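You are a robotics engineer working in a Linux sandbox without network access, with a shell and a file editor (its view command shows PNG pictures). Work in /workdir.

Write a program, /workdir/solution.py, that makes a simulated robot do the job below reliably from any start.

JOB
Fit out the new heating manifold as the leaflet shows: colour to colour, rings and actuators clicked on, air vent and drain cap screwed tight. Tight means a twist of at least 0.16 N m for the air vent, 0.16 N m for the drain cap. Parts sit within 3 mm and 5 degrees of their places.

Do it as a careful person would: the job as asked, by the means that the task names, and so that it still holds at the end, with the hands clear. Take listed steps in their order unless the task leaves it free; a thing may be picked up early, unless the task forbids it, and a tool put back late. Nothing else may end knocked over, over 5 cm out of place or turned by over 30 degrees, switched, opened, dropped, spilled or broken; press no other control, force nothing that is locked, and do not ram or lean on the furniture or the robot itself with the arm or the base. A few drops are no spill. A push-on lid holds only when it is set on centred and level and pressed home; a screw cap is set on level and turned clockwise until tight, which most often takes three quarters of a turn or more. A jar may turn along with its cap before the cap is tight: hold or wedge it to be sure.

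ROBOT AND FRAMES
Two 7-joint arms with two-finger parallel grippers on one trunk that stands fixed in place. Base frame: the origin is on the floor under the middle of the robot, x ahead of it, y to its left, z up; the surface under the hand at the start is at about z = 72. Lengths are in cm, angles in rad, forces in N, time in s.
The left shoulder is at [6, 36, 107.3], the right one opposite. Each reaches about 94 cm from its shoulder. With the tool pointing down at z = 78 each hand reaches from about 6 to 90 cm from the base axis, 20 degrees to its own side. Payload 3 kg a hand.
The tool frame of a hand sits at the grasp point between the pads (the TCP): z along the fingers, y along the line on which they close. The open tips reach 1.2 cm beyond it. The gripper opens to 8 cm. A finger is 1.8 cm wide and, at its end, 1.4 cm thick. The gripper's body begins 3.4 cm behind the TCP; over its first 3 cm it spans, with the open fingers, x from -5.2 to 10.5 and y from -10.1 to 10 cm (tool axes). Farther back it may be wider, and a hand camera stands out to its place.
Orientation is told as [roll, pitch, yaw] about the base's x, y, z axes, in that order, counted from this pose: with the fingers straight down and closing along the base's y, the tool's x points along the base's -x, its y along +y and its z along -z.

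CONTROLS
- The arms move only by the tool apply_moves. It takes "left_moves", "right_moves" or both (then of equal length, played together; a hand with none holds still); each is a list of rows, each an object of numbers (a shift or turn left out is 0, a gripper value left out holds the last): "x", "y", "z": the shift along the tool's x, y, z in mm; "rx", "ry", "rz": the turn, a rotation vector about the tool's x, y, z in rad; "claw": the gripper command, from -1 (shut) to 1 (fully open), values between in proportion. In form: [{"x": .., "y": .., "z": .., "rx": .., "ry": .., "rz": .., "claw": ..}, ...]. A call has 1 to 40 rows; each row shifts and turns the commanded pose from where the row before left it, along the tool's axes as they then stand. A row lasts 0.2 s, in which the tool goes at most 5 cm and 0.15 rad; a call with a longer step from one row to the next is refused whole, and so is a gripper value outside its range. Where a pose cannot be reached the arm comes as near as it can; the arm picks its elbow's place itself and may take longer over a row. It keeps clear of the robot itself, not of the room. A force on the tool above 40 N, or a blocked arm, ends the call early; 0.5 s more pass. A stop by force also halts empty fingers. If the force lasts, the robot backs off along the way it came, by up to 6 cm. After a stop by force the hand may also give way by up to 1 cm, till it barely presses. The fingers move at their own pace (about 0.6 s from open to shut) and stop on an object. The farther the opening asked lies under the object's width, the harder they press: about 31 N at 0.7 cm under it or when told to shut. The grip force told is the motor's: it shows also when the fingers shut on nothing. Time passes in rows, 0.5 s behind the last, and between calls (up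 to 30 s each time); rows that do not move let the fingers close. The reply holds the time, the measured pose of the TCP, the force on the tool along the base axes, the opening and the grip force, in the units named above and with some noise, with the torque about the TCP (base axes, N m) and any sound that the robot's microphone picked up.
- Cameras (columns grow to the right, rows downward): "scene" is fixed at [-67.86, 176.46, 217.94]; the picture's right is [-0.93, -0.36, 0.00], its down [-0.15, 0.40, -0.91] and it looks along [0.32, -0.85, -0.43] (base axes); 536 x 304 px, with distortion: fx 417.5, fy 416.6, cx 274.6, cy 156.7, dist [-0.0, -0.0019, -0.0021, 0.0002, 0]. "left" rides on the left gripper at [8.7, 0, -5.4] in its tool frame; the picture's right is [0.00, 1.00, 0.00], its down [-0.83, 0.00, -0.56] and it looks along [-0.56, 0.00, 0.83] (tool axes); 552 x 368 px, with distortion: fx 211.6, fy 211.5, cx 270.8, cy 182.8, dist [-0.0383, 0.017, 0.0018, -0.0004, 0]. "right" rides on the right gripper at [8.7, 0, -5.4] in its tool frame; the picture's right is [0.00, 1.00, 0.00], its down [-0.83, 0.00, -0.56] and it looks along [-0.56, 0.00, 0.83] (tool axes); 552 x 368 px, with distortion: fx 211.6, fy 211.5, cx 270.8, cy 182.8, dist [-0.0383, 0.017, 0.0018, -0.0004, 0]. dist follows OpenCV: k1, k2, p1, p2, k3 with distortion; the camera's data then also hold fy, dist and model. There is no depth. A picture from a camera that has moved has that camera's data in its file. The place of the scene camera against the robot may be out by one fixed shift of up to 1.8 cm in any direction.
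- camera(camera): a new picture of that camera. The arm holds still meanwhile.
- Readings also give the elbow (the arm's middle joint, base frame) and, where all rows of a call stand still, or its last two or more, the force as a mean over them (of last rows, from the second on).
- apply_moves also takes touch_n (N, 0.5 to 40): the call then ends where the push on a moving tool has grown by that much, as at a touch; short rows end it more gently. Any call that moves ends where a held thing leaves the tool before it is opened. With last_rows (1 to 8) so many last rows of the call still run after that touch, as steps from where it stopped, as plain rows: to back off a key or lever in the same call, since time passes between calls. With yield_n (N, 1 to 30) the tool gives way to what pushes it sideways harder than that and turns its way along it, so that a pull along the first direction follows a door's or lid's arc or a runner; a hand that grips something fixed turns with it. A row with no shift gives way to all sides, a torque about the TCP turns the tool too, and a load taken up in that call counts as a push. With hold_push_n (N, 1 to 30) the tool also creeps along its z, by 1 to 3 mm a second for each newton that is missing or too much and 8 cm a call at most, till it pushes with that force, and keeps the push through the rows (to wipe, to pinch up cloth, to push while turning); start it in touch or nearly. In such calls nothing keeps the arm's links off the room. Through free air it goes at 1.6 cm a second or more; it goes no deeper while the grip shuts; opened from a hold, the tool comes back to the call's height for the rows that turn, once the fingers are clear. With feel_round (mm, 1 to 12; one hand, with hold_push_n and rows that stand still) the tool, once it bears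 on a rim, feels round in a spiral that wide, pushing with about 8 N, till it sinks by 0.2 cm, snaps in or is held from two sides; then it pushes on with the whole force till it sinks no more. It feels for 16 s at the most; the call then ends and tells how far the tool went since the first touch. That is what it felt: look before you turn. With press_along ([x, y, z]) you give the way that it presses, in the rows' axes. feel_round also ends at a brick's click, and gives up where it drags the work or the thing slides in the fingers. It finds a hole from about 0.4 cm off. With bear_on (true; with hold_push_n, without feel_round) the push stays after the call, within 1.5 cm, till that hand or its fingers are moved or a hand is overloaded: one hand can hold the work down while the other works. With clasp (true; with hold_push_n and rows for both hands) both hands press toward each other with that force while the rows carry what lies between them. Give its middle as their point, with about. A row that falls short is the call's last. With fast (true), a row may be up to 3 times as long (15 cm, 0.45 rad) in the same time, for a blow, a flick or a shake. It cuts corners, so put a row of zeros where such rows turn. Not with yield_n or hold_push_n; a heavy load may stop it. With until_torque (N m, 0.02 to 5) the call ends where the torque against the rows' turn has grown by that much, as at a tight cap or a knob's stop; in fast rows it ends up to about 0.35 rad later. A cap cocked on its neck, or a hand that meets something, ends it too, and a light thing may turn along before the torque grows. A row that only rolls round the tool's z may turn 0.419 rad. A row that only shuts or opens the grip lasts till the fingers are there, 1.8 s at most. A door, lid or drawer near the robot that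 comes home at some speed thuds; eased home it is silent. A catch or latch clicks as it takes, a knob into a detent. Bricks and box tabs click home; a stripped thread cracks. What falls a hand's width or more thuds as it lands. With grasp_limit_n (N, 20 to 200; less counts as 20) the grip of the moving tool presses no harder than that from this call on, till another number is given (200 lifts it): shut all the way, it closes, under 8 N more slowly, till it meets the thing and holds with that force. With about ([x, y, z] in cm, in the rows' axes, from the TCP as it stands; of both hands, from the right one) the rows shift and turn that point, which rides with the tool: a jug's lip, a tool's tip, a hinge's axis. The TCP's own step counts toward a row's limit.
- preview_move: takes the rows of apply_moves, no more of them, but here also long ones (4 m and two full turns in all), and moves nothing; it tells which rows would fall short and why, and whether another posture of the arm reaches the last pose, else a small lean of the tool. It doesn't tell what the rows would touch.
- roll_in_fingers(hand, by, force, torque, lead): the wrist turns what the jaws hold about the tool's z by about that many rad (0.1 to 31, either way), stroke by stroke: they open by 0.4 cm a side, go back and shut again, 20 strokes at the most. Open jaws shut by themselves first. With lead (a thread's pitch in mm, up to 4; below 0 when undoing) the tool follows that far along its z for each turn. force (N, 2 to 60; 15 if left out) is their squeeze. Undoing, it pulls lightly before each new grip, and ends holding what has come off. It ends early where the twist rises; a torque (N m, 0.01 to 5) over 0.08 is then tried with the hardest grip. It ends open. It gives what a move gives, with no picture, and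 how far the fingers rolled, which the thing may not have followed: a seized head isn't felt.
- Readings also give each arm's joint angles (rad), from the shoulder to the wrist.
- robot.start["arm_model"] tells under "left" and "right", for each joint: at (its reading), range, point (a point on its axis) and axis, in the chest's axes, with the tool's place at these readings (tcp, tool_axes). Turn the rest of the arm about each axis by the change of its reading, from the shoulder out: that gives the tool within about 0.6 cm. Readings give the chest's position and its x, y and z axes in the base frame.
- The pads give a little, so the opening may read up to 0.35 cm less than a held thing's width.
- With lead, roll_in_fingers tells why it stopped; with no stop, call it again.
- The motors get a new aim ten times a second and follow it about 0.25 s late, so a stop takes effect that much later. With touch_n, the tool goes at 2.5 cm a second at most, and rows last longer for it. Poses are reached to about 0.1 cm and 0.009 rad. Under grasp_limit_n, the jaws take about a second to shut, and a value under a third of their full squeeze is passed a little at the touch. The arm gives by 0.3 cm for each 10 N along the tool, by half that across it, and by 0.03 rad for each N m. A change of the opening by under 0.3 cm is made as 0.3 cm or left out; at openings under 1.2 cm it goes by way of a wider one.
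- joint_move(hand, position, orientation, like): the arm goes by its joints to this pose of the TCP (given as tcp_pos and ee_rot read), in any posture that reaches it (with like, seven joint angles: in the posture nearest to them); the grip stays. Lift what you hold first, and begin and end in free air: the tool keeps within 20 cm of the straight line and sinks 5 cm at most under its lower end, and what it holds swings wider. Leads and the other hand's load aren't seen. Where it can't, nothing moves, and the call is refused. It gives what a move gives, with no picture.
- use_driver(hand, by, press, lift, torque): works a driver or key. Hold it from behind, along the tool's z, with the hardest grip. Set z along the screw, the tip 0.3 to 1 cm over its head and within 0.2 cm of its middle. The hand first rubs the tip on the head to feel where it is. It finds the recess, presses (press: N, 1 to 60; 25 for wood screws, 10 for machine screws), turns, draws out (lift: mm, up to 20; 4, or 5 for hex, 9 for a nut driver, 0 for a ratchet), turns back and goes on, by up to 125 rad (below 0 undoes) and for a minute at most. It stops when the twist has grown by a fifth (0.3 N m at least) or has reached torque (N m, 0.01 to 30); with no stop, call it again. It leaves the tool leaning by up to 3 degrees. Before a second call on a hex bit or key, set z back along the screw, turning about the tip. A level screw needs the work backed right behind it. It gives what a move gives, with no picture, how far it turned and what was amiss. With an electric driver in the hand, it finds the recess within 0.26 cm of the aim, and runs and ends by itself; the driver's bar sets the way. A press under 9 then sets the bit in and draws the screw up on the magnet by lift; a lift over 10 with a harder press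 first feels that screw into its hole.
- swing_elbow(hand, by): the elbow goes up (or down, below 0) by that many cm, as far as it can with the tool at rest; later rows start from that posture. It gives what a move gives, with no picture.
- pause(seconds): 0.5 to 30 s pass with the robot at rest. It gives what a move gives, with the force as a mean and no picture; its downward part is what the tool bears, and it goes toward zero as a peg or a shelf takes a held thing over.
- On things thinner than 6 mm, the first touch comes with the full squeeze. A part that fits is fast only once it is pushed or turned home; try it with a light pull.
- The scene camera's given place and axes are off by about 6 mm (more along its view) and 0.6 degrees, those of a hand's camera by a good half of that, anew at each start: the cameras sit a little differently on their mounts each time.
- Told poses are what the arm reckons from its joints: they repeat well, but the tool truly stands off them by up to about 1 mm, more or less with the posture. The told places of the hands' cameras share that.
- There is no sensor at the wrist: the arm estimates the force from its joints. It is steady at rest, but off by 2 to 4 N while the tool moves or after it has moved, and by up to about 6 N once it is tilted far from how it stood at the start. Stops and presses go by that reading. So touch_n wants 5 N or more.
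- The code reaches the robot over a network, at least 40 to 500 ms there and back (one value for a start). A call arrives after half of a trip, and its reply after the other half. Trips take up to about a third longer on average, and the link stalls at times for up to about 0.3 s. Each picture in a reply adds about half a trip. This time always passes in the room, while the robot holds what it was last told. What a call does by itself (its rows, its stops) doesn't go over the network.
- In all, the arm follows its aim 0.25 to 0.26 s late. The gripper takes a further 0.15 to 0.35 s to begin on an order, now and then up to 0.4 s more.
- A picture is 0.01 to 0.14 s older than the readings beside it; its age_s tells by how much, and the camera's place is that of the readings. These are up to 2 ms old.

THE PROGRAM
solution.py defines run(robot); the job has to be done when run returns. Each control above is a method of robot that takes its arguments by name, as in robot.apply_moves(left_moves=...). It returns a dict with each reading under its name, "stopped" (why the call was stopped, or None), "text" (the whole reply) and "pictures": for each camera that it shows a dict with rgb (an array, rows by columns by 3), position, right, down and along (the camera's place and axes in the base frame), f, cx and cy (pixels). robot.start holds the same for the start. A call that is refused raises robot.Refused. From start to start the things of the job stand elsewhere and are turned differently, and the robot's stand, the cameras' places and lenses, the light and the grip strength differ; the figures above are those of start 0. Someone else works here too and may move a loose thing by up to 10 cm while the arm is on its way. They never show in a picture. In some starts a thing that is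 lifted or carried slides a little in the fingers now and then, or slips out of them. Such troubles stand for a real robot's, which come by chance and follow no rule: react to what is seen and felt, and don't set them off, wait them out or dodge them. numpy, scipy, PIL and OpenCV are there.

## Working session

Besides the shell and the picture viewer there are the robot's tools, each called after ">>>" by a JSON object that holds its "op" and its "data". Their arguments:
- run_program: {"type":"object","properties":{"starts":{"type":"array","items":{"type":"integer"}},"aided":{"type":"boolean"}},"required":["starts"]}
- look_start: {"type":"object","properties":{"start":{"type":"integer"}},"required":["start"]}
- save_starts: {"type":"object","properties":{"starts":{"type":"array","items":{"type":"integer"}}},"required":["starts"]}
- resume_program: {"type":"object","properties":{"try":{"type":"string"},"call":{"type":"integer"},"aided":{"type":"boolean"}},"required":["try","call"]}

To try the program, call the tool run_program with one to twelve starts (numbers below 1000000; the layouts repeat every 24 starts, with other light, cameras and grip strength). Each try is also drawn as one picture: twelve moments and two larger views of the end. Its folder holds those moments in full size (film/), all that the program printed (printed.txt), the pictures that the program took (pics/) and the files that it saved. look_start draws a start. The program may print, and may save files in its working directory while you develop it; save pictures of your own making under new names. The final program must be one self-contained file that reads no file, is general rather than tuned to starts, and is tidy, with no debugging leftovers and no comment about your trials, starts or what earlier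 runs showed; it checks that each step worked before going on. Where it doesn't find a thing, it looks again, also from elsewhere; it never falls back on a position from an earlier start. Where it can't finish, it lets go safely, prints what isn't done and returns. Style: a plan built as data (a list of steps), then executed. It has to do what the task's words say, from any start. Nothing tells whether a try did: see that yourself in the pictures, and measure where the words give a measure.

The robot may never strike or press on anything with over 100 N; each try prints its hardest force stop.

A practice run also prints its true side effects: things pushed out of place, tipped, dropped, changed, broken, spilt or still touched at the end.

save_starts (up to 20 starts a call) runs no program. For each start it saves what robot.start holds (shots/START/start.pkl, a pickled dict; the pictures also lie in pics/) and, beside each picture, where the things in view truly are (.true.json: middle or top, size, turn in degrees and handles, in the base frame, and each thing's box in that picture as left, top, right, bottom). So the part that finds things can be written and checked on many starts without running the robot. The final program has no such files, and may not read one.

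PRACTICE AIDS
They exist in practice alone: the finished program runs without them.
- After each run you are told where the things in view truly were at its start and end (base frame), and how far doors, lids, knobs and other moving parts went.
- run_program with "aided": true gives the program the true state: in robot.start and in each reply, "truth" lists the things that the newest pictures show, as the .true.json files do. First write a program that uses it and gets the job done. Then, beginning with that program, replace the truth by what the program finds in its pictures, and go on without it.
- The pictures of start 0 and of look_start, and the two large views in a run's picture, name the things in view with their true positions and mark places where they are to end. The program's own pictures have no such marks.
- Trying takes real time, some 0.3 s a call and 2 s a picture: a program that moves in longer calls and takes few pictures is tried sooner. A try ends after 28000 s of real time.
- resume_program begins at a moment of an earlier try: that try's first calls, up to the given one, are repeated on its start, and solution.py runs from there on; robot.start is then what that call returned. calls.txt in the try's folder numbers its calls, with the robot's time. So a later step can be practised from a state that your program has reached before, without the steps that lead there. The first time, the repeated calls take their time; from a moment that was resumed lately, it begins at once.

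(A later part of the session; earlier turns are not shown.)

>>> {"op": "run_program", "data": {"starts": [65,66,78,64,50,52,58,59,51,53,55,56]}}

```text
start 65: the program ran to its end; ended at 1396 s after 809 calls; force stops 1, the hardest at 40 N; side effects: none; picture: runs/026_start65/film.png
truly, at the start (base frame, cm): valve insert middle [65.2, 30.9, 74.4], turned 6.0 degrees; flow meter middle [61.2, -30.4, 75.7], turned 173.0 degrees; valve insert middle [69.7, 25.8, 74.4], turned -8.0 degrees; flow meter middle [67.5, -27.0, 75.7], turned 23.0 degrees; valve insert middle [91.0, 30.2, 73.5], turned -115.0 degrees; flow meter middle [74.9, -18.9, 75.7], turned -173.0 degrees; valve insert middle [69.5, 30.7, 74.4], turned -2.0 degrees; flow meter middle [82.5, -19.2, 75.7], turned 79.0 degrees; blue thermometer middle [88.3, 44.9, 74.3], turned 88.0 degrees; red thermometer middle [74.1, 41.1, 74.3], turned 4.0 degrees; red actuator middle [75.5, -34.2, 74.8], turned -69.0 degrees; locking ring middle [76.5, 30.3, 73.7], turned 156.0 degrees; yellow actuator middle [61.6, -23.2, 74.8], turned -102.0 degrees; locking ring middle [66.7, 36.8, 73.7], turned 158.0 degrees; green actuator middle [84.7, -32.7, 74.8], turned 104.0 degrees; locking ring middle [91.6, 37.0, 72.8], turned 38.0 degrees
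truly, at the end (base frame, cm): flow meter middle [82.9, 11.9, 80.2], turned -176.0 degrees; flow meter middle [82.9, -3.1, 80.2], turned 3.0 degrees; flow meter middle [82.9, 1.9, 80.2], turned 151.0 degrees; flow meter middle [82.9, 6.9, 80.2], turned 67.0 degrees; blue thermometer middle [74.9, 18.0, 78.7], turned 28.0 degrees; red thermometer middle [82.9, 18.0, 78.7], turned -36.0 degrees; red actuator middle [74.9, 11.9, 80.6], turned 154.0 degrees; locking ring middle [82.9, 11.9, 79.7], turned 158.0 degrees; yellow actuator middle [74.9, 6.9, 80.6], turned 140.0 degrees; locking ring middle [82.9, 1.9, 79.7], turned 144.0 degrees; green actuator middle [74.9, 1.9, 80.6], turned 123.0 degrees; locking ring middle [82.9, -3.1, 79.7], turned 86.0 degrees; blue actuator middle [74.9, -3.1, 80.6], turned -112.0 degrees; locking ring middle [82.9, 6.9, 79.7], turned 58.0 degrees; air vent middle [82.9, -9.1, 80.5], turned -178.0 degrees; drain cap middle [74.9, -9.1, 78.8], turned -136.0 degrees
locking ring: things have moved near the locking ring

start 66: the program ran to its end; ended at 1244 s after 814 calls; force stops 0; side effects: none; picture: runs/026_start66/film.png
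truly, at the start (base frame, cm): valve insert middle [78.6, 30.2, 74.4], turned 90.0 degrees; flow meter middle [63.9, 2.8, 75.7], turned -103.0 degrees; valve insert middle [71.4, 23.0, 74.4], turned -90.0 degrees; flow meter middle [71.4, -23.0, 75.7], turned -90.0 degrees; valve insert middle [75.6, 23.2, 74.4], turned 170.0 degrees; flow meter middle [76.6, -22.0, 75.7], turned 22.0 degrees; valve insert middle [87.3, 23.8, 74.4], turned 53.0 degrees; flow meter middle [82.9, -23.7, 75.7], turned -129.0 degrees; blue thermometer middle [62.0, 38.4, 74.3], turned -12.0 degrees; red thermometer middle [77.7, 45.1, 73.4], turned -173.0 degrees; red actuator middle [77.4, -32.6, 74.8], turned 41.0 degrees; locking ring middle [64.6, 29.8, 73.7], turned -90.0 degrees; yellow actuator middle [62.9, -3.3, 74.8], turned -143.0 degrees; locking ring middle [72.1, 31.2, 73.7], turned -55.0 degrees; green actuator middle [84.1, -35.6, 74.8], turned -2.0 degrees; locking ring middle [80.9, 23.1, 73.7], turned 94.0 degrees
truly, at the end (base frame, cm): flow meter middle [82.9, 6.9, 80.2], turned -82.0 degrees; flow meter middle [82.9, -8.0, 80.2], turned -82.0 degrees; flow meter middle [82.9, 1.9, 80.2], turned 9.0 degrees; flow meter middle [82.9, -3.0, 80.2], turned -142.0 degrees; blue thermometer middle [75.0, 13.0, 78.7], turned -35.0 degrees; red thermometer middle [82.9, 12.9, 78.7], turned 146.0 degrees; red actuator middle [74.9, 7.0, 80.6], turned 126.0 degrees; locking ring middle [82.9, 1.9, 79.7], turned -97.0 degrees; yellow actuator middle [74.9, 2.0, 80.6], turned 132.0 degrees; locking ring middle [82.9, 6.9, 79.7], turned -57.0 degrees; green actuator middle [74.8, -3.0, 80.6], turned 113.0 degrees; locking ring middle [82.8, -3.1, 79.7], turned 98.0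 degrees; blue actuator middle [74.8, -8.0, 80.6], turned -74.0 degrees; locking ring middle [82.8, -8.1, 79.7], turned 32.0 degrees; air vent middle [82.8, -14.1, 80.5], turned 165.0 degrees; drain cap middle [74.8, -14.0, 78.8], turned -163.0 degrees

start 78: the program ran to its end; ended at 2266 s after 1275 calls; force stops 0; side effects: none; picture: runs/026_start78/film.png
truly, at the start (base frame, cm): valve insert middle [65.8, 31.7, 74.4], turned 80.0 degrees; flow meter middle [67.0, 2.0, 75.7], turned 177.0 degrees; valve insert middle [82.4, 26.1, 74.4], turned 156.0 degrees; flow meter middle [71.4, -18.0, 75.7], turned -90.0 degrees; valve insert middle [78.2, 28.0, 74.4], turned -90.0 degrees; flow meter middle [78.2, -18.0, 75.7], turned -90.0 degrees; valve insert middle [91.5, 33.9, 73.5], turned 136.0 degrees; flow meter middle [83.6, -27.0, 75.7], turned 41.0 degrees; blue thermometer middle [71.4, 41.6, 74.3], turned -90.0 degrees; red thermometer middle [85.3, 41.5, 74.3], turned 178.0 degrees; red actuator middle [77.8, -33.3, 74.8], turned 40.0 degrees; locking ring middle [63.7, 36.9, 73.7], turned -171.0 degrees; yellow actuator middle [61.3, -24.6, 74.8], turned -13.0 degrees; locking ring middle [79.4, 35.3, 73.7], turned -177.0 degrees; green actuator middle [85.0, -31.6, 75.5], turned -90.0 degrees; locking ring middle [88.0, 29.2, 73.7], turned 178.0 degrees
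truly, at the end (base frame, cm): flow meter middle [83.2, 11.9, 80.2], turned -122.0 degrees; flow meter middle [83.0, 6.9, 80.2], turned -103.0 degrees; flow meter middle [82.8, -3.0, 80.2], turned -2.0 degrees; blue thermometer middle [75.3, 18.1, 78.7], turned -117.0 degrees; red thermometer middle [83.2, 17.9, 78.7], turned 123.0 degrees; red actuator middle [75.1, 12.1, 80.6], turned 145.0 degrees; locking ring middle [82.9, 2.0, 79.7], turned 177.0 degrees; yellow actuator middle [75.0, 7.1, 80.6], turned -150.0 degrees; locking ring middle [83.0, 7.0, 79.7], turned 177.0 degrees; green actuator middle [74.9, 2.1, 80.6], turned -65.0 degrees; locking ring middle [82.8, -3.0, 79.7], turned 157.0 degrees; blue actuator middle [74.8, -2.9, 80.6], turned -59.0 degrees; locking ring middle [83.1, 12.0, 79.7], turned -100.0 degrees; air vent middle [82.7, -9.0, 80.5], turned 162.0 degrees; drain cap middle [74.7, -8.9, 78.8], turned -82.0 degrees; hand towel middle [61.0, -75.0, 88.1], its own corners [[46.5, -98.1, 88.1], [76.4, -96.9, 88.1], [74.9, -52.6, 88.1], [45.0, -53.9, 88.1]], 100% lying open

start 64: the program ran to its end; ended at 1397 s after 856 calls; force stops 0; side effects: none; picture: runs/026_start64/film.png
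truly, at the start (base frame, cm): valve insert middle [65.5, 20.2, 74.4], turned -161.0 degrees; flow meter middle [64.4, 2.8, 75.7], turned -65.0 degrees; valve insert middle [92.5, 24.3, 73.0], turned 27.0 degrees; flow meter middle [71.4, -28.0, 75.7], turned -90.0 degrees; valve insert middle [78.2, 18.0, 74.4], turned -90.0 degrees; flow meter middle [83.8, -32.0, 75.7], turned -5.0 degrees; valve insert middle [85.0, 18.0, 74.4], turned -90.0 degrees; flow meter middle [85.0, -28.0, 75.7], turned -90.0 degrees; blue thermometer middle [60.8, 30.1, 74.3], turned -108.0 degrees; red thermometer middle [84.1, 40.1, 73.4], turned -70.0 degrees; red actuator middle [78.2, -38.4, 74.8], turned -29.0 degrees; locking ring middle [64.6, 24.8, 73.7], turned -90.0 degrees; yellow actuator middle [64.7, -16.4, 74.8], turned -14.0 degrees; locking ring middle [71.4, 24.8, 73.7], turned -90.0 degrees; green actuator middle [85.0, -41.6, 75.5], turned -90.0 degrees; locking ring middle [76.7, 22.6, 73.7], turned 52.0 degrees
truly, at the end (base frame, cm): flow meter middle [82.8, 1.9, 80.2], turned -38.0 degrees; flow meter middle [82.9, -8.1, 80.2], turned -83.0 degrees; flow meter middle [82.8, -13.0, 80.2], turned -4.0 degrees; flow meter middle [82.9, -3.0, 80.2], turned -115.0 degrees; blue thermometer middle [74.8, 8.0, 78.7], turned -117.0 degrees; red thermometer middle [82.8, 7.9, 78.7], turned -90.0 degrees; red actuator middle [74.9, 2.0, 80.6], turned 124.0 degrees; locking ring middle [82.9, -3.1, 79.7], turned -85.0 degrees; yellow actuator middle [74.9, -3.0, 80.6], turned 90.0 degrees; locking ring middle [82.8, -8.1, 79.7], turned -50.0 degrees; green actuator middle [74.8, -8.0, 80.6], turned -67.0 degrees; locking ring middle [82.9, 1.9, 79.7], turned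 56.0 degrees; blue actuator middle [74.8, -13.0, 80.6], turned -111.0 degrees; locking ring middle [82.8, -13.1, 79.7], turned -125.0 degrees; air vent middle [82.8, -19.1, 80.5], turned -66.0 degrees; drain cap middle [74.8, -19.0, 78.8], turned -110.0 degrees

start 50: the program ran to its end; ended at 1250 s after 786 calls; force stops 0; side effects: none; picture: runs/026_start50/film.png
truly, at the start (base frame, cm): valve insert middle [81.1, 26.4, 74.4], turned -136.0 degrees; flow meter middle [87.1, -27.3, 75.7], turned 176.0 degrees; valve insert middle [74.3, 28.9, 74.4], turned -178.0 degrees; flow meter middle [71.4, -18.0, 75.7], turned -90.0 degrees; valve insert middle [87.5, 36.9, 74.4], turned -172.0 degrees; flow meter middle [78.2, -18.0, 75.7], turned -90.0 degrees; valve insert middle [91.9, 35.5, 73.5], turned 86.0 degrees; flow meter middle [83.0, -23.7, 75.7], turned 171.0 degrees; blue thermometer middle [63.6, 13.0, 74.3], turned 141.0 degrees; red thermometer middle [81.0, 43.8, 74.3], turned 147.0 degrees; red actuator middle [78.2, -31.6, 75.5], turned -90.0 degrees; locking ring middle [67.0, 36.0, 73.7], turned -179.0 degrees; yellow actuator middle [62.0, -11.6, 74.8], turned 56.0 degrees; locking ring middle [82.4, 35.9, 73.7], turned -95.0 degrees; green actuator middle [85.0, -34.7, 74.8], turned -178.0 degrees; locking ring middle [65.5, 31.2, 73.7], turned 128.0 degrees
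truly, at the end (base frame, cm): flow meter middle [82.7, -3.1, 80.2], turned 171.0 degrees; flow meter middle [82.8, 11.9, 80.2], turned -113.0 degrees; flow meter middle [82.8, 6.9, 80.2], turned -96.0 degrees; blue thermometer middle [74.9, 18.1, 78.7], turned 146.0 degrees; red thermometer middle [82.9, 18.0, 78.7], turned 104.0 degrees; red actuator middle [74.8, 12.0, 80.6], turned -67.0 degrees; locking ring middle [82.7, -3.1, 79.7], turned 146.0 degrees; yellow actuator middle [74.8, 7.0, 80.6], turned -151.0 degrees; locking ring middle [82.8, 11.9, 79.7], turned -90.0 degrees; green actuator middle [74.7, 2.0, 80.6], turned 137.0 degrees; locking ring middle [82.7, 1.9, 79.7], turned 153.0 degrees; blue actuator middle [74.7, -3.0, 80.6], turned -68.0 degrees; locking ring middle [82.8, 6.9, 79.7], turned 100.0 degrees; air vent middle [82.6, -9.1, 80.5], turned -83.0 degrees; drain cap middle [74.6, -9.0, 78.8], turned 95.0 degrees; hand towel middle [61.0, -75.0, 88.1], its own corners [[46.5, -98.1, 88.1], [76.4, -96.9, 88.1], [74.9, -52.6, 88.1], [45.0, -53.9, 88.1]], 100% lying open

start 52: the program ran to its end; ended at 1434 s after 926 calls; force stops 0; side effects: none; picture: runs/026_start52/film.png
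truly, at the start (base frame, cm): valve insert middle [66.7, 23.3, 74.4], turned -15.0 degrees; flow meter middle [68.3, -8.7, 75.7], turned -13.0 degrees; valve insert middle [71.4, 23.0, 74.4], turned -90.0 degrees; flow meter middle [71.2, -31.9, 75.7], turned 68.0 degrees; valve insert middle [76.3, 23.9, 74.4], turned -45.0 degrees; flow meter middle [71.9, -28.0, 75.7], turned 176.0 degrees; valve insert middle [90.6, 26.5, 73.0], turned 96.0 degrees; flow meter middle [85.0, -23.0, 75.7], turned -90.0 degrees; blue thermometer middle [66.1, 38.5, 74.3], turned -139.0 degrees; red thermometer middle [83.5, 47.0, 73.4], turned 150.0 degrees; red actuator middle [77.7, -39.6, 74.8], turned 12.0 degrees; locking ring middle [63.8, 31.1, 73.7], turned 35.0 degrees; yellow actuator middle [65.4, -18.4, 74.8], turned 11.0 degrees; locking ring middle [71.4, 29.8, 73.7], turned -90.0 degrees; green actuator middle [85.0, -36.6, 75.5], turned -90.0 degrees; locking ring middle [78.2, 29.8, 73.7], turned -90.0 degrees
truly, at the end (base frame, cm): flow meter middle [82.9, 6.8, 80.2], turned 16.0 degrees; flow meter middle [82.7, -8.2, 80.2], turned 81.0 degrees; flow meter middle [82.8, -3.2, 80.2], turned 155.0 degrees; flow meter middle [82.9, 1.8, 80.2], turned -105.0 degrees; blue thermometer middle [75.0, 12.9, 78.7], turned -152.0 degrees; red thermometer middle [82.9, 12.8, 78.7], turned 102.0 degrees; red actuator middle [74.9, 6.9, 80.6], turned 161.0 degrees; locking ring middle [82.8, -8.2, 79.7], turned 102.0 degrees; yellow actuator middle [74.8, 1.9, 80.6], turned 144.0 degrees; locking ring middle [82.8, -3.2, 79.7], turned -26.0 degrees; green actuator middle [74.8, -3.1, 80.6], turned -70.0 degrees; locking ring middle [82.8, 1.8, 79.7], turned -97.0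 degrees; blue actuator middle [74.8, -8.1, 80.6], turned -110.0 degrees; locking ring middle [82.9, 6.8, 79.7], turned -119.0 degrees; air vent middle [82.7, -14.2, 80.5], turned 180.0 degrees; drain cap middle [74.7, -14.1, 78.8], turned 61.0 degrees
red actuator: the fingers did not close on the red actuator

start 58: the program ran to its end; ended at 736 s after 361 calls; force stops 4, the hardest at 57 N; side effects: none; picture: runs/026_start58/film.png
truly, at the start (base frame, cm): valve insert middle [79.5, 27.6, 74.4], turned -84.0 degrees; flow meter middle [67.3, -14.6, 75.7], turned -114.0 degrees; valve insert middle [69.1, 23.5, 74.4], turned 10.0 degrees; flow meter middle [67.1, -22.6, 75.7], turned 144.0 degrees; valve insert middle [90.6, 29.4, 73.0], turned 177.0 degrees; flow meter middle [76.1, -22.4, 75.7], turned -74.0 degrees; valve insert middle [85.0, 23.0, 74.4], turned -90.0 degrees; flow meter middle [85.0, -23.0, 75.7], turned -90.0 degrees; blue thermometer middle [67.6, 37.6, 74.3], turned -73.0 degrees; red thermometer middle [76.9, 46.9, 73.4], turned -155.0 degrees; red actuator middle [80.5, -36.5, 74.8], turned 36.0 degrees; locking ring middle [64.6, 29.8, 73.7], turned -90.0 degrees; yellow actuator middle [61.1, -31.6, 74.8], turned -43.0 degrees; locking ring middle [75.2, 20.8, 73.7], turned 124.0 degrees; green actuator middle [74.6, -27.9, 74.8], turned 83.0 degrees; locking ring middle [78.3, 31.8, 73.7], turned 87.0 degrees
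truly, at the end (base frame, cm): valve insert middle [79.5, 27.6, 74.4], turned -84.0 degrees; flow meter middle [67.3, -14.6, 75.7], turned -114.0 degrees; flow meter middle [67.1, -22.6, 75.7], turned 144.0 degrees; valve insert middle [90.6, 29.4, 73.0], turned 177.0 degrees; flow meter middle [76.1, -22.4, 75.7], turned -74.0 degrees; valve insert middle [85.0, 23.0, 74.4], turned -90.0 degrees; flow meter middle [85.0, -23.0, 75.7], turned -90.0 degrees; blue thermometer middle [67.6, 37.6, 74.3], turned -73.0 degrees; red thermometer middle [76.9, 46.9, 73.4], turned -155.0 degrees; red actuator middle [80.9, -36.6, 74.8], turned -21.0 degrees; yellow actuator middle [66.4, -5.2, 75.5], turned 132.0 degrees; locking ring middle [75.2, 20.8, 73.7], turned 124.0 degrees; green actuator middle [74.8, -27.8, 74.8], turned 29.0 degrees; blue actuator middle [71.4, -36.6, 75.5], turned -90.0 degrees; locking ring middle [85.0, 29.8, 73.7], turned -90.0 degrees; air vent middle [67.3, 15.6, 75.5], turned 146.0 degrees
truly, parts that move: soap bar drawer slides from 0 (shut) to 270 (open) mm: 0 at the start, 0 to 0 on the way, 0 at the end
air vent: the part slipped out of the fingers
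air vent: the fingers did not close on the air vent
air vent: the arm was stopped on its way: stopped in row 4 (right hand): the force on the tool passed its limit at 51 N (the readings are from after the stop) (hand on the other arm); the commanded pose is now the measured one
air vent: the arm was stopped on its way: stopped in row 4 (left hand): the force on the tool passed its limit at 57 N (the readings are from after the stop) (hand on the other arm); the commanded pose is now the measured one
air vent: the arm was stopped on its way: stopped in row 3 (right hand): the force on the tool passed its limit at 56 N (the readings are from after the stop) (hand on the other arm); the commanded pose is now the measured one
air vent: the arm was stopped on its way: stopped in row 4 (left hand): the force on the tool passed its limit at 49 N (the readings are from after the stop) (hand on the other arm); the commanded pose is now the measured one
air vent: the arm did not get where it was sent 
Not done: air vent, flow meter, flow meter, flow meter, flow meter, locking ring, locking ring, locking ring, locking ring, valve insert, valve insert, valve insert, valve insert, red actuator, yellow actuator, green actuator, blue actuator, red thermometer, blue thermometer

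start 59: the program ran to its end; ended at 629 s after 305 calls; force stops 0; side effects: none; picture: runs/026_start59/film.png
truly, at the start (base frame, cm): valve insert middle [62.4, 28.9, 74.4], turned 14.0 degrees; flow meter middle [66.8, -16.1, 75.7], turned -140.0 degrees; valve insert middle [91.5, 25.5, 73.5], turned 75.0 degrees; flow meter middle [71.4, -23.0, 75.7], turned -90.0 degrees; valve insert middle [70.7, 24.9, 74.4], turned 125.0 degrees; flow meter middle [67.7, -24.7, 75.7], turned -167.0 degrees; valve insert middle [92.3, 28.7, 73.0], turned 162.0 degrees; flow meter middle [78.3, -25.3, 75.7], turned 130.0 degrees; blue thermometer middle [77.3, 34.7, 74.3], turned 172.0 degrees; red thermometer middle [82.7, 44.5, 73.4], turned -153.0 degrees; red actuator middle [78.2, -36.6, 75.5], turned -90.0 degrees; locking ring middle [66.5, 30.1, 73.7], turned 0.0 degrees; yellow actuator middle [64.8, -29.9, 74.8], turned 164.0 degrees; locking ring middle [71.4, 29.8, 73.7], turned -90.0 degrees; green actuator middle [84.4, -28.3, 74.8], turned 146.0 degrees; locking ring middle [78.4, 26.2, 73.7], turned -102.0 degrees
truly, at the end (base frame, cm): valve insert middle [62.4, 28.9, 74.4], turned 14.0 degrees; flow meter middle [66.8, -16.1, 75.7], turned -140.0 degrees; valve insert middle [91.5, 25.5, 73.5], turned 75.0 degrees; flow meter middle [71.4, -23.0, 75.7], turned -90.0 degrees; valve insert middle [70.7, 24.9, 74.4], turned 125.0 degrees; flow meter middle [67.7, -24.7, 75.7], turned -167.0 degrees; flow meter middle [78.3, -25.3, 75.7], turned 130.0 degrees; blue thermometer middle [77.3, 34.7, 74.3], turned 172.0 degrees; red thermometer middle [82.7, 44.5, 73.4], turned -153.0 degrees; red actuator middle [78.2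, -36.6, 75.5], turned -90.0 degrees; locking ring middle [66.5, 30.1, 73.7], turned 0.0 degrees; yellow actuator middle [64.4, -29.8, 74.8], turned 169.0 degrees; locking ring middle [71.4, 29.8, 73.7], turned -90.0 degrees; green actuator middle [84.3, -28.1, 74.8], turned 142.0 degrees; locking ring middle [78.4, 26.2, 73.7], turned -102.0 degrees; blue actuator middle [71.4, -35.5, 75.5], turned -135.0 degrees
drain cap: something is in the way of setting the blue actuator down
Not done: flow meter, flow meter, flow meter, flow meter, locking ring, locking ring, locking ring, locking ring, valve insert, valve insert, valve insert, valve insert, red actuator, yellow actuator, green actuator, blue actuator, red thermometer, blue thermometer

start 51: the program ran to its end; ended at 1137 s after 747 calls; force stops 0; side effects: none; picture: runs/026_start51/film.png
truly, at the start (base frame, cm): valve insert middle [62.5, 29.0, 74.4], turned 21.0 degrees; flow meter middle [61.0, -22.7, 75.7], turned 124.0 degrees; valve insert middle [71.4, 28.0, 74.4], turned -90.0 degrees; flow meter middle [73.8, -20.1, 75.7], turned 29.0 degrees; valve insert middle [86.5, 37.7, 74.4], turned -175.0 degrees; flow meter middle [78.2, -18.0, 75.7], turned -90.0 degrees; valve insert middle [67.0, 29.9, 74.4], turned 5.0 degrees; flow meter middle [83.1, -24.1, 75.7], turned -111.0 degrees; blue thermometer middle [62.9, 19.2, 74.3], turned -93.0 degrees; red thermometer middle [85.3, 48.0, 73.4], turned -143.0 degrees; red actuator middle [78.2, -31.6, 75.5], turned -90.0 degrees; locking ring middle [64.6, 34.8, 73.7], turned -90.0 degrees; yellow actuator middle [62.1, -28.4, 74.8], turned 72.0 degrees; locking ring middle [87.2, 29.8, 73.7], turned -122.0 degrees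; green actuator middle [67.7, -22.7, 74.8], turned 67.0 degrees; locking ring middle [80.2, 32.1, 73.7], turned 18.0 degrees
truly, at the end (base frame, cm): flow meter middle [82.9, 11.9, 80.2], turned 126.0 degrees; flow meter middle [82.8, 1.9, 80.2], turned 12.0 degrees; flow meter middle [82.9, 6.9, 80.2], turned -107.0 degrees; flow meter middle [82.8, -3.0, 80.2], turned -134.0 degrees; blue thermometer middle [75.0, 18.0, 78.7], turned -93.0 degrees; red thermometer middle [82.9, 17.9, 78.7], turned 174.0 degrees; red actuator middle [74.9, 12.0, 80.6], turned -67.0 degrees; locking ring middle [82.8, 1.9, 79.7], turned -100.0 degrees; yellow actuator middle [74.8, 7.0, 80.6], turned 173.0 degrees; locking ring middle [82.8, 6.9, 79.7], turned 175.0 degrees; green actuator middle [74.8, 2.0, 80.6], turned -110.0 degrees; locking ring middle [82.9, 11.9, 79.7], turned 63.0 degrees; blue actuator middle [74.8, -3.0, 80.6], turned -111.0 degrees; locking ring middle [82.8, -3.1, 79.7], turned -9.0 degrees; air vent middle [82.8, -9.1, 80.5], turned -61.0 degrees; drain cap middle [74.8, -9.0, 78.8], turned 168.0 degrees

start 53: the program ran to its end; ended at 1564 s after 853 calls; force stops 0; side effects: none; picture: runs/026_start53/film.png
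truly, at the start (base frame, cm): valve insert middle [67.5, 22.5, 74.4], turned -78.0 degrees; flow meter middle [63.6, -6.6, 75.7], turned -46.0 degrees; valve insert middle [88.9, 31.2, 74.4], turned -84.0 degrees; flow meter middle [71.4, -23.0, 75.7], turned -90.0 degrees; valve insert middle [63.1, 26.0, 74.4], turned -161.0 degrees; flow meter middle [80.1, -25.1, 75.7], turned 47.0 degrees; valve insert middle [86.3, 24.6, 74.4], turned -159.0 degrees; flow meter middle [85.0, -23.0, 75.7], turned -90.0 degrees; blue thermometer middle [61.4, 18.2, 74.3], turned 42.0 degrees; red thermometer middle [76.6, 43.6, 73.4], turned -119.0 degrees; red actuator middle [67.3, -28.5, 74.8], turned -176.0 degrees; locking ring middle [65.0, 32.3, 73.7], turned -130.0 degrees; yellow actuator middle [64.4, -18.2, 74.8], turned 67.0 degrees; locking ring middle [71.9, 31.0, 73.7], turned 159.0 degrees; green actuator middle [84.0, -32.6, 74.8], turned -79.0 degrees; locking ring middle [78.2, 29.8, 73.7], turned -90.0 degrees
truly, at the end (base frame, cm): flow meter middle [82.9, 6.9, 80.2], turned -19.0 degrees; flow meter middle [82.8, -8.0, 80.2], turned -74.0 degrees; flow meter middle [82.9, -3.0, 80.2], turned 29.0 degrees; flow meter middle [82.9, 1.9, 80.2], turned -99.0 degrees; blue thermometer middle [74.9, 12.9, 78.7], turned 39.0 degrees; red thermometer middle [83.0, 12.9, 78.7], turned -159.0 degrees; red actuator middle [74.9, 7.0, 80.6], turned 147.0 degrees; locking ring middle [82.8, -8.1, 79.7], turned -42.0 degrees; yellow actuator middle [74.9, 2.0, 80.6], turned 116.0 degrees; locking ring middle [82.8, -3.1, 79.7], turned -126.0 degrees; green actuator middle [74.8, -3.0, 80.6], turned 110.0 degrees; locking ring middle [82.9, 6.9, 79.7], turned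 -92.0 degrees; blue actuator middle [74.8, -8.0, 80.6], turned 175.0 degrees; locking ring middle [82.9, 1.9, 79.7], turned -109.0 degrees; air vent middle [82.8, -14.1, 80.5], turned -53.0 degrees; drain cap middle [74.8, -14.0, 78.8], turned 28.0 degrees
truly, parts that move: soap bar drawer slides from 0 (shut) to 270 (open) mm: 0 at the start, 0 to 0 on the way, 0 at the end; moth block drawer slides from 0 (shut) to 270 (open) mm: 0 at the start, 0 to 0 on the way, 0 at the end
valve insert: things have moved near the valve insert

start 55: the program ran to its end; ended at 1440 s after 942 calls; force stops 0; side effects: none; picture: runs/026_start55/film.png
truly, at the start (base frame, cm): valve insert middle [91.3, 24.4, 73.5], turned -46.0 degrees; flow meter middle [61.5, -14.0, 75.7], turned 93.0 degrees; valve insert middle [90.2, 19.7, 73.5], turned -172.0 degrees; flow meter middle [72.5, -30.3, 75.7], turned 78.0 degrees; valve insert middle [82.4, 16.3, 74.4], turned 7.0 degrees; flow meter middle [67.7, -28.7, 75.7], turned -36.0 degrees; valve insert middle [82.3, 21.0, 74.4], turned 167.0 degrees; flow meter middle [85.0, -28.0, 75.7], turned -90.0 degrees; blue thermometer middle [63.2, 34.6, 74.3], turned -110.0 degrees; red thermometer middle [77.6, 40.9, 73.4], turned 132.0 degrees; red actuator middle [78.2, -41.6, 75.5], turned -90.0 degrees; locking ring middle [74.1, 16.5, 73.7], turned -75.0 degrees; yellow actuator middle [62.6, -34.6, 74.8], turned -128.0 degrees; locking ring middle [71.4, 24.8, 73.7], turned -90.0 degrees; green actuator middle [85.0, -41.6, 75.5], turned -90.0 degrees; locking ring middle [68.7, 18.6, 73.7], turned -130.0 degrees
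truly, at the end (base frame, cm): flow meter middle [82.9, 2.0, 80.2], turned 123.0 degrees; flow meter middle [82.8, -8.0, 80.2], turned 89.0 degrees; flow meter middle [82.7, -13.1, 80.2], turned -32.0 degrees; flow meter middle [82.9, -3.0, 80.2], turned -99.0 degrees; blue thermometer middle [74.9, 7.9, 78.7], turned -131.0 degrees; red thermometer middle [82.9, 7.9, 78.7], turned 109.0 degrees; red actuator middle [74.9, 2.0, 80.6], turned -55.0 degrees; locking ring middle [82.9, 1.9, 79.7], turned -83.0 degrees; yellow actuator middle [74.8, -3.0, 80.6], turned -84.0 degrees; locking ring middle [82.8, -8.1, 79.7], turned -50.0 degrees; green actuator middle [74.8, -8.0, 80.6], turned -71.0 degrees; locking ring middle [82.8, -3.1, 79.7], turned -71.0 degrees; blue actuator middle [74.8, -13.0, 80.6], turned -129.0 degrees; locking ring middle [82.8, -13.1, 79.7], turned -117.0 degrees; air vent middle [82.7, -19.1, 80.5], turned 113.0 degrees; drain cap middle [74.7, -19.0, 78.8], turned -102.0 degrees
valve insert: the fingers did not close on the valve insert
valve insert: the fingers did not close on the valve insert

start 56: the program ran to its end; ended at 1890 s after 972 calls; force stops 1, the hardest at 43 N; side effects: none; picture: runs/026_start56/film.png
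truly, at the start (base frame, cm): valve insert middle [64.6, 18.0, 74.4], turned -90.0 degrees; flow meter middle [60.9, -5.0, 75.7], turned 14.0 degrees; valve insert middle [82.7, 16.7, 74.4], turned -109.0 degrees; flow meter middle [71.4, -28.0, 75.7], turned -90.0 degrees; valve insert middle [77.7, 26.7, 74.4], turned -27.0 degrees; flow meter middle [78.2, -28.0, 75.7], turned -90.0 degrees; valve insert middle [91.4, 27.2, 73.5], turned -123.0 degrees; flow meter middle [85.0, -28.0, 75.7], turned -90.0 degrees; blue thermometer middle [65.9, 13.0, 74.3], turned -128.0 degrees; red thermometer middle [79.8, 40.1, 73.4], turned 28.0 degrees; red actuator middle [78.2, -41.6, 75.5], turned -90.0 degrees; locking ring middle [64.6, 24.8, 73.7], turned -90.0 degrees; yellow actuator middle [65.3, -36.3, 74.8], turned 41.0 degrees; locking ring middle [74.6, 20.3, 73.7], turned 34.0 degrees; green actuator middle [85.0, -41.6, 75.5], turned -90.0 degrees; locking ring middle [82.6, 23.7, 73.7], turned 73.0 degrees
truly, at the end (base frame, cm): flow meter middle [82.9, 1.9, 80.2], turned 48.0 degrees; flow meter middle [82.7, -13.1, 80.2], turned -94.0 degrees; flow meter middle [82.8, -8.0, 80.2], turned -71.0 degrees; flow meter middle [82.9, -3.0, 80.2], turned -113.0 degrees; blue thermometer middle [74.9, 8.0, 78.7], turned -97.0 degrees; red thermometer middle [82.9, 8.0, 78.7], turned -2.0 degrees; red actuator middle [74.9, 2.0, 80.6], turned -50.0 degrees; locking ring middle [82.8, -3.0, 79.7], turned -68.0 degrees; yellow actuator middle [74.8, -3.0, 80.6], turned -119.0 degrees; locking ring middle [82.8, -8.0, 79.7], turned 72.0 degrees; green actuator middle [74.8, -8.0, 80.6], turned -70.0 degrees; locking ring middle [82.9, 2.0, 79.7], turned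 97.0 degrees; blue actuator middle [74.8, -13.0, 80.6], turned -69.0 degrees; locking ring middle [82.8, -13.0, 79.7], turned -99.0 degrees; air vent middle [82.8, -19.0, 80.5], turned 157.0 degrees; drain cap middle [74.8, -19.0, 78.8], turned -34.0 degrees
truly, parts that move: soap bar drawer slides from 0 (shut) to 270 (open) mm: 0 at the start, 0 to 0 on the way, 0 at the end
air vent: the part slipped out of the fingers
locking ring: the part slipped out of the fingers
blue thermometer: the part slipped out of the fingers
```

```bash
cd /workdir; grep -v "stroke\|  new" runs/026_start58/log.txt | cut -c1-230 | head -60
```

```text
   on seat? drain cap [-0.51  0.11] 0.7
   survey [78.9 -0.4 72.9] missing []
   >> yellow actuator right [ 61.1  -31.48  74.78] set down [66.39 -5.38 72.9 ] 6.15 lean 37.5 52.5 calls 30
   pick 0.81 0.84 shift [-0.13  0.04  0.01] tilt [0.01 0.   0.  ] q [-0.45  0.67  0.39  1.85  0.31  1.08 -2.41]
   grip 3.71 of 3.7 off [ 0.06 -0.04 -0.03] F [-0.2  2.3 -1.7]
   hold 0.68 shift [-0.11 -0.08  0.17] tilt [-0.01  0.  ] q [ 0.99  0.9  -0.41  1.66 -0.87  0.84 -0.9 ]
   down [-0.02  0.13  0.08]  F [ 2.   1.  -1.2]
   >> drain cap right [ 67.34 -30.38  73.8 ] fit [ 74.88 -13.89  77.95] 0.69 lean 0.26 0.26 calls 43
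   pick 0.77 0.91 shift [-0.02 -0.07  0.  ] tilt [0. 0. 0.] q [ 0.08  0.6   0.01  1.96 -0.02  0.59 -1.4 ]
   bore 0.82 1.0109351 0.019791607
   grip 2.69 of 2.68 off [0.06 0.05 0.  ] F [ 0.8  1.7 -0.4]
   hold 0.94 shift [-0.05 -0.04 -0.03] tilt [0. 0.] q [ 0.18  0.87  0.17  1.43 -0.17  0.86 -1.7 ]
   outline 0.76 [-0.09 -0.06  0.  ]
   touch 5.53 [ 0.01 -0.04] F [-0.5 -1.8 -0.6] 
   outline 0.69 [0.   0.03 0.  ]
   seated 0.89 proud -0.07
   >> air vent right [ 84.06 -30.04  74.43] set down [67.46 14.29 74.43] 10.59 lean 7.5 7.5 calls 132
   pick 0.87 0.76 shift [0.08 0.26 0.  ] tilt [0.02 0.05 0.  ] q [-0.03  1.08  0.13  1.08  0.    0.93 -1.19]
   grip 5.2 of 5.27 off [ 0.08 -0.01  0.03] F [ 0.1 -1.5 -0.9]
   hold 0.92 shift [-0.12  0.01 -0.11] tilt [ 0.01 -0.01] q [ 0.58  1.14  0.22  1.07 -0.4   0.98 -1.35]
   down [ 0.09  0.04 -0.04]  F [-0.7  0.2 -2.1]
   >> air vent left [65.51 12.66 74.43] set down [67.43 15.62 72.9 ] 6.25 lean 52.5 37.5 calls 149
   pick 0.89 0.8 shift [ 0.42 -0.2   0.  ] tilt [ 0.02 -0.02  0.  ] q [ 0.58  0.65 -0.05  1.94 -1.43  0.83 -0.73]
   >> air vent left [65.93 12.45 74.43] set down [67.43 15.62 72.9 ] 6.24 lean 52.49 37.5 calls 155
   pick 0.92 0.79 shift [-0.01  0.01  0.  ] tilt [0. 0. 0.] q [ 0.59  0.67 -0.04  1.91 -1.39  0.86 -0.73]
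   grip 2.99 of 3.0 off [-0.06 -0.05  0.02] F [ 1.3  4.  -1.1]
   !! air vent the part slipped out of the fingers [64.98 11.69 78.57] calls 163
   outline 0.75 [ 0.04 -0.02  0.  ]
   on seat? air vent [-0.63  0.1 ] 0.27
   survey [78.85 -0.45 72.9 ] missing []
   >> air vent left [65.56 12.28 74.43] set down [67.43 15.62 72.9 ] 6.25 lean 52.5 37.5 calls 195
   pick 0.91 0.74 shift [0.07 0.01 0.  ] tilt [-0.01  0.01  0.  ] q [ 0.59  0.66 -0.04  1.91 -1.37  0.86 -0.74]
   grip 2.99 of 3.0 off [ 0.02  0.03 -0.02] F [0.  5.2 0.3]
   hold 0.8 shift [ 0.12 -0.15  0.05] tilt [-0.01  0.02] q [-0.06  0.88  0.13  1.74 -1.74 -0.37  1.  ]
   down [ 0.   -0.06 -0.06]  F [ 0.5 -0.3  0.7]
   >> air vent right [67.43 15.57 75.54] fit [ 82.84 -13.95  77.95] 1.94 lean 15.0 15.0 calls 208
   pick 0.88 0.83 shift [-0.18  0.13  0.  ] tilt [0. 0. 0.] q [ 0.31  1.15  0.57  1.14 -0.46  0.78 -0.55]
   no grip [ 0.16 -0.07  2.99] stopped in row 4 (right hand): the force on the tool changed by as much as was asked (hand on the other arm); the commanded pose now lies on the row's line, as far along as the tool got
   !! air vent the fingers did not close on the air vent [67.38 15.51 79.78] calls 221
   !! air vent the arm was stopped on its way: stopped in row 4 (right hand): the force on the tool passed its limit at 51 N (the readings are from after the stop) (hand on the other arm); the commanded pose is now the measured on
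   !! air vent the arm was stopped on its way: stopped in row 4 (left hand): the force on the tool passed its limit at 57 N (the readings are from after the stop) (hand on the other arm); the commanded pose is now the measured one
   !! air vent the arm was stopped on its way: stopped in row 3 (right hand): the force on the tool passed its limit at 56 N (the readings are from after the stop) (hand on the other arm); the commanded pose is now the measured on
   !! air vent the arm was stopped on its way: stopped in row 4 (left hand): the force on the tool passed its limit at 49 N (the readings are from after the stop) (hand on the other arm); the commanded pose is now the measured one
   outline 0.77 [0.06 0.   0.  ]
   on seat? air vent [-0.6   0.13] 0.62
   survey [78.91 -0.45 72.9 ] missing ['red thermometer']
   outline 0.77 [-0.01 -0.01  0.  ]
   survey [78.9  -0.45 72.9 ] missing ['red thermometer']
   >> air vent right [67.35 15.75 75.54] fit [ 82.85 -13.97  77.95] 1.97 lean 15.0 15.0 calls 286
   refused 1 [-0.39  0.26  0.21  1.92 -0.07  0.96 -0.15]
   >> air vent right [67.35 15.75 75.54] fit [ 82.85 -13.97  77.95] 2.02 lean 15.0 15.0 calls 288
   refused 1 [-0.39  0.26  0.21  1.92 -0.07  0.96 -0.15]
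   >> air vent right [67.35 15.75 75.54] fit [ 82.85 -13.97  77.95] 2.06 lean 15.0 15.0 calls 289
   short [67.36 15.63 80.92] [67.04 13.9  81.51] [ 0.3   1.13  0.55  1.15 -0.35  0.85 -0.88]
   !! air vent the arm did not get where it was sent  [67.04 13.9  81.51] calls 295
   outline 0.77 [0.01 0.01 0.  ]
   survey [78.9  -0.44 72.9 ] missing ['red thermometer']
   outline 0.76 [-0.01 -0.01  0.  ]
   survey [78.89 -0.45 72.9 ] missing ['red thermometer']
   >> air vent right [67.34 15.75 75.54] fit [ 82.84 -13.97  77.95] 2.08 lean 15.0 15.0 calls 355
```

```bash
cd /workdir && grep -v "stroke\|  new" runs/026_start59/log.txt | cut -c1-200 | head -64
```

```text
   on seat? drain cap [-0.37  0.15] 0.5
   survey [78.82 -0.45 72.9 ] missing []
   >> blue actuator right [ 70.66 -39.3   74.78] set down [ 71.36 -35.46  72.9 ] 7.85 lean 37.5 52.5 calls 30
   pick 0.92 0.76 shift [-0.12  0.07  0.  ] tilt [0.   0.01 0.  ] q [-0.28  1.17  0.44  0.9  -0.33  1.79 -2.97]
   grip 3.72 of 3.7 off [ 0.    0.04 -0.02] F [ 1.  -1.6  0.8]
   hold 0.88 shift [-0.04 -0.02  0.09] tilt [0.01 0.  ] q [-0.32  0.84  0.15  1.72  1.11  0.94  0.74]
   down [0.4  0.06 0.83]  F [-1.4 -3.5  0.9]
   !! drain cap something is in the way of setting the blue actuator down [ 71.55 -36.37  76.07] calls 45
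   hold 0.73 shift [-0.02 -0.05 -0.05] tilt [0.01 0.  ] q [-0.34  0.73  0.28  1.92  1.71  0.54  0.6 ]
   down [-0.03  0.03 -0.08]  F [-2.4 -2.2 -1.2]
   outline 0.75 [-0.02 -0.02  0.  ]
   survey [78.8  -0.47 72.9 ] missing []
   >> drain cap right [ 73.26 -29.15  73.8 ] fit [ 74.81 -13.97  77.95] 0.61 lean 0.26 0.26 calls 82
   pick 0.68 0.78 shift [0.   0.01 0.  ] tilt [0. 0. 0.] q [-0.07  0.76  0.19  1.68 -0.2   0.73 -1.26]
   bore 0.81 1.0110794 0.015287928
   grip 2.7 of 2.68 off [-0.03  0.04  0.  ] F [ 1.2 -0.9  0.5]
   hold 0.92 shift [ 0.07  0.07 -0.03] tilt [0. 0.] q [ 0.06  0.89  0.32  1.43 -0.33  0.87 -1.61]
   outline 0.68 [0.04 0.09 0.  ]
   touch 5.49 [0.04 0.05] F [ 1.3 -2.6 -0.1] 
   outline 0.71 [ 0.   -0.04  0.  ]
   seated 0.48 proud -0.04
   >> air vent right [ 83.98 -33.55  74.43] set down [67.34 14.2  74.43] 10.96 lean 0.26 0.26 calls 163
   pick 0.61 0.75 shift [0.   0.07 0.  ] tilt [0.01 0.03 0.  ] q [-0.08  1.13  0.2   0.98 -0.21  1.06 -1.26]
   grip 5.21 of 5.27 off [ 0.    0.03 -0.01] F [ 1.  -0.9  0.2]
   hold 0.83 shift [ 0.09 -0.12 -0.08] tilt [-0.01  0.01] q [ 0.77  1.11 -0.13  1.1   0.14  0.94  1.51]
   down [-0.01  0.   -0.08]  F [ 1.2 -1.  -1.4]
   >> air vent left [65.29 12.53 74.43] set down [67.3  15.53 72.9 ] 6.25 lean 52.5 37.5 calls 175
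   pick 0.88 0.73 shift [ 0.21 -0.19  0.  ] tilt [-0.01  0.01  0.  ] q [ 0.58  0.65 -0.03  1.94 -1.42  0.84 -0.72]
   grip 2.98 of 3.0 off [-0.05 -0.05  0.06] F [-0.2  2.3  0.5]
   hold 0.71 shift [ 0.19 -0.19 -0.04] tilt [-0.02  0.03] q [-0.08  0.88  0.16  1.75 -1.74 -0.36  0.98]
   down [ 0.01 -0.04 -0.05]  F [-0.3 -0.7  1. ]
   >> air vent right [67.31 15.49 75.53] fit [ 82.85 -13.91  77.95] 1.94 lean 15.0 15.0 calls 194
   pick 0.84 0.82 shift [-0.1   0.15  0.  ] tilt [0. 0. 0.] q [ 0.26  1.2   0.67  1.11 -0.55  0.83 -0.62]
   grip 3.01 of 3.0 off [ 0.   -0.05  0.  ] F [ 0.5 -2.1  1.2]
   hold 0.54 shift [ 0.1   0.09 -0.01] tilt [ 0.01 -0.02] q [-0.14  1.17  0.66  1.07 -0.45  0.94 -0.93]
   outline 0.68 [0.03 0.03 0.  ]
   touch 5.53 [ 0.02 -0.07] F [ 0.3 -2.5  0.5] 
   outline 0.66 [-0.04 -0.01  0.  ]
   seated 0.67 proud -0.12
   >> flow meter left [ 66.82 -16.07  75.75] fit [82.84  7.1  77.3 ] 1.23 lean 15.0 15.0 calls 287
   refused 1 [-0.04  0.63  0.17  1.57 -2.6  -0.57  2.05]
   >> flow meter left [ 66.82 -16.07  75.75] fit [82.84  7.1  77.3 ] 1.25 lean 15.0 15.0 calls 289
   refused 1 [-0.04  0.63  0.17  1.57 -2.6  -0.57  2.05]
   >> flow meter left [ 66.82 -16.07  75.75] fit [82.84  7.1  77.3 ] 1.3 lean 15.0 15.0 calls 290
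   refused 1 [-0.04  0.63  0.17  1.57 -2.6  -0.57  2.05]
   >> flow meter left [ 66.82 -16.07  75.75] fit [82.84  7.1  77.3 ] 1.39 lean 15.0 15.0 calls 291
   refused 1 [-0.04  0.63  0.17  1.57 -2.6  -0.57  2.05]
   >> flow meter left [ 66.82 -16.07  75.75] fit [82.84  7.1  77.3 ] 1.47 lean 15.0 15.0 calls 292
   refused 1 [-0.04  0.63  0.17  1.57 -2.6  -0.57  2.05]
   >> flow meter left [ 66.82 -16.07  75.75] fit [82.84  7.1  77.3 ] 1.53 lean 15.0 15.0 calls 293
   refused 1 [-0.04  0.63  0.17  1.57 -2.6  -0.57  2.05]
   >> flow meter left [ 66.82 -16.07  75.75] fit [82.84  7.1  77.3 ] 1.55 lean 15.0 15.0 calls 294
   refused 1 [-0.04  0.63  0.17  1.57 -2.6  -0.57  2.05]
   >> flow meter left [ 66.82 -16.07  75.75] fit [82.84  7.1  77.3 ] 1.56 lean 15.0 15.0 calls 295
   refused 1 [-0.04  0.63  0.17  1.57 -2.6  -0.57  2.05]
   >> flow meter left [ 66.82 -16.07  75.75] fit [82.84  7.1  77.3 ] 1.6 lean 15.0 15.0 calls 296
   refused 1 [-0.04  0.63  0.17  1.57 -2.6  -0.57  2.05]
   >> flow meter left [ 66.82 -16.07  75.75] fit [82.84  7.1  77.3 ] 1.69 lean 15.0 15.0 calls 297
   refused 1 [-0.04  0.63  0.17  1.57 -2.6  -0.57  2.05]
   >> flow meter left [ 66.82 -16.07  75.75] fit [82.84  7.1  77.3 ] 1.75 lean 15.0 15.0 calls 298
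   refused 1 [-0.04  0.63  0.17  1.57 -2.6  -0.57  2.05]
   >> flow meter left [ 66.82 -16.07  75.75] fit [82.84  7.1  77.3 ] 1.82 lean 15.0 15.0 calls 299
   refused 1 [-0.04  0.63  0.17  1.57 -2.6  -0.57  2.05]
   >> flow meter left [ 66.82 -16.07  75.75] fit [82.84  7.1  77.3 ] 1.91 lean 15.0 15.0 calls 300
```

```bash
cd /workdir && for s in 65 56; do grep -n -B4 -A6 "inf" runs/026_start$s/log.txt | cut -c1-190; done; echo 78; grep ">>\|survey" runs/026_start78/log.txt | cut -c1-150 | sed -n 14,50p
```

```text
223-   grip 3.69 of 3.7 off [-0.01 -0.01 -0.02] F [ 1.2 -0.6 -0.8]
224-   hold 0.77 shift [0.09 0.07 0.  ] tilt [-0.02 -0.03] q [ 0.51  1.05  0.12  1.08  0.14  0.67 -0.59]
225-   outline 0.76 [-0.03  0.04  0.  ]
226-   touch 5.24 [0.02 0.03] F [ 1.5 -1.9  3.5] 
227:   pressed -0.01 inf
228-   outline 0.75 [-0.04  0.    0.  ]
229-   seated 0.8 proud -0.05
230-   >> yellow actuator left [ 67.42 -11.4   75.5 ] fit [74.87  6.93 78.  ] 0.59 lean 0.26 0.26 calls 664
231-   pick 0.66 0.75 shift [0.   0.06 0.  ] tilt [0. 0. 0.] q [ 0.48  1.11  0.31  1.04 -0.33  1.03 -0.64]
232-   grip 3.67 of 3.7 off [0.04 0.03 0.03] F [-0.3 -0.1  1.5]
233-   hold 0.5 shift [-0.03  0.04 -0.06] tilt [0.01 0.02] q [ 0.2   0.89  0.29  1.29 -0.26  1.   -0.78]
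177-   grip 2.83 of 2.8 off [ 0.   -0.03 -0.02] F [-0.5 -1.3  2. ]
178-   hold 0.87 shift [-0.04  0.05  0.05] tilt [0. 0.] q [ 0.04  1.08  0.42  1.02 -0.35  1.   -0.39]
179-   outline 0.75 [-0.03  0.01  0.  ]
180-   touch 6.12 [-0.07 -0.01] F [ 2.5 -1.6  6.9] 
181:   pressed -0.16 inf
182-   outline 0.74 [-0.01 -0.01  0.  ]
183-   seated 0.86 proud -0.03
184-   >> valve insert left [64.71 18.02 74.45] fit [74.84  1.92 77.3 ] 0.87 lean 0.26 0.26 calls 536
185-   pick 0.82 0.72 shift [-0.03  0.01  0.  ] tilt [0. 0. 0.] q [ 0.34  0.59 -0.04  1.96  0.04  0.58 -0.83]
186-   grip 1.96 of 1.95 off [-0.02  0.04 -0.01] F [ 0.6 -0.5  1.3]
187-   hold 0.37 shift [ 0.03 -0.02 -0.06] tilt [ 0.   -0.01] q [ 0.45  1.01  0.01  1.12 -0.01  1.02 -0.84]
78
   >> flow meter left [ 71.43 -18.01  75.75] fit [82.93  7.01 77.3 ] 2.05 lean 22.5 22.5 calls 769
   >> flow meter right [ 78.23 -18.02  75.75] fit [82.88  1.97 77.3 ] 1.93 lean 22.5 22.5 calls 795
   >> flow meter right [ 83.61 -27.01  75.75] fit [82.79 -2.96 77.3 ] 1.51 lean 15.0 15.0 calls 832
   >> locking ring left [85.01 34.85 73.7 ] fit [83.03 12.03 78.9 ] 1.09 lean 7.5 7.5 calls 860
   >> locking ring left [79.4  35.35 73.7 ] fit [82.98  6.99 78.9 ] 1.66 lean 15.0 15.0 calls 888
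   >> locking ring left [63.68 36.96 73.7 ] fit [82.89  2.04 78.9 ] 2.89 lean 15.0 15.0 calls 916
   >> locking ring left [87.99 29.25 73.7 ] set down [ 68.35 -11.52  72.9 ] 5.54 lean 15.0 15.0 calls 943
   >> locking ring right [ 68.37 -11.53  73.7 ] fit [82.83 -2.98 78.9 ] 1.84 lean 22.5 22.5 calls 958
   >> valve insert left [82.38 26.2  74.45] fit [75.08 12.2  77.3 ] 0.78 lean 0.26 0.26 calls 984
   >> valve insert left [78.2  28.04 74.45] fit [75.01  7.16 77.3 ] 0.94 lean 0.26 0.26 calls 1012
   >> valve insert left [65.79 31.85 74.45] fit [74.94  2.17 77.3 ] 1.23 lean 0.26 0.26 calls 1044
   >> valve insert left [91.48 33.94 73.55] fit [74.83 -2.86 77.3 ] 3.81 lean 22.5 22.5 calls 1074
   >> red actuator right [ 77.79 -33.34  74.78] set down [ 69.77 -10.55  74.78] 6.09 lean 7.5 7.5 calls 1103
   >> red actuator right [ 78.11 -33.57  74.78] set down [ 69.77 -10.55  74.78] 6.1 lean 7.45 7.5 calls 1108
   >> red actuator left [ 67.32 -11.51  74.78] fit [75.12 12.16 78.  ] 4.25 lean 45.0 45.0 calls 1122
   >> yellow actuator left [63.34  7.59 75.5 ] fit [75.03  7.19 78.  ] 0.36 lean 0.26 0.26 calls 1147
   >> green actuator right [ 85.  -31.6  75.5] fit [74.93  2.17 78.  ] 1.15 lean 7.5 7.5 calls 1173
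   >> blue actuator right [ 71.43 -31.61  75.5 ] fit [74.82 -2.83 78.  ] 0.87 lean 0.26 0.26 calls 1197
   >> red thermometer left [85.38 41.57 74.3 ] fit [83.22 18.03 77.3 ] 0.95 lean 7.5 7.5 calls 1218
   >> blue thermometer left [71.43 41.71 74.3 ] fit [75.23 18.2  77.3 ] 0.72 lean 0.26 0.26 calls 1248
```

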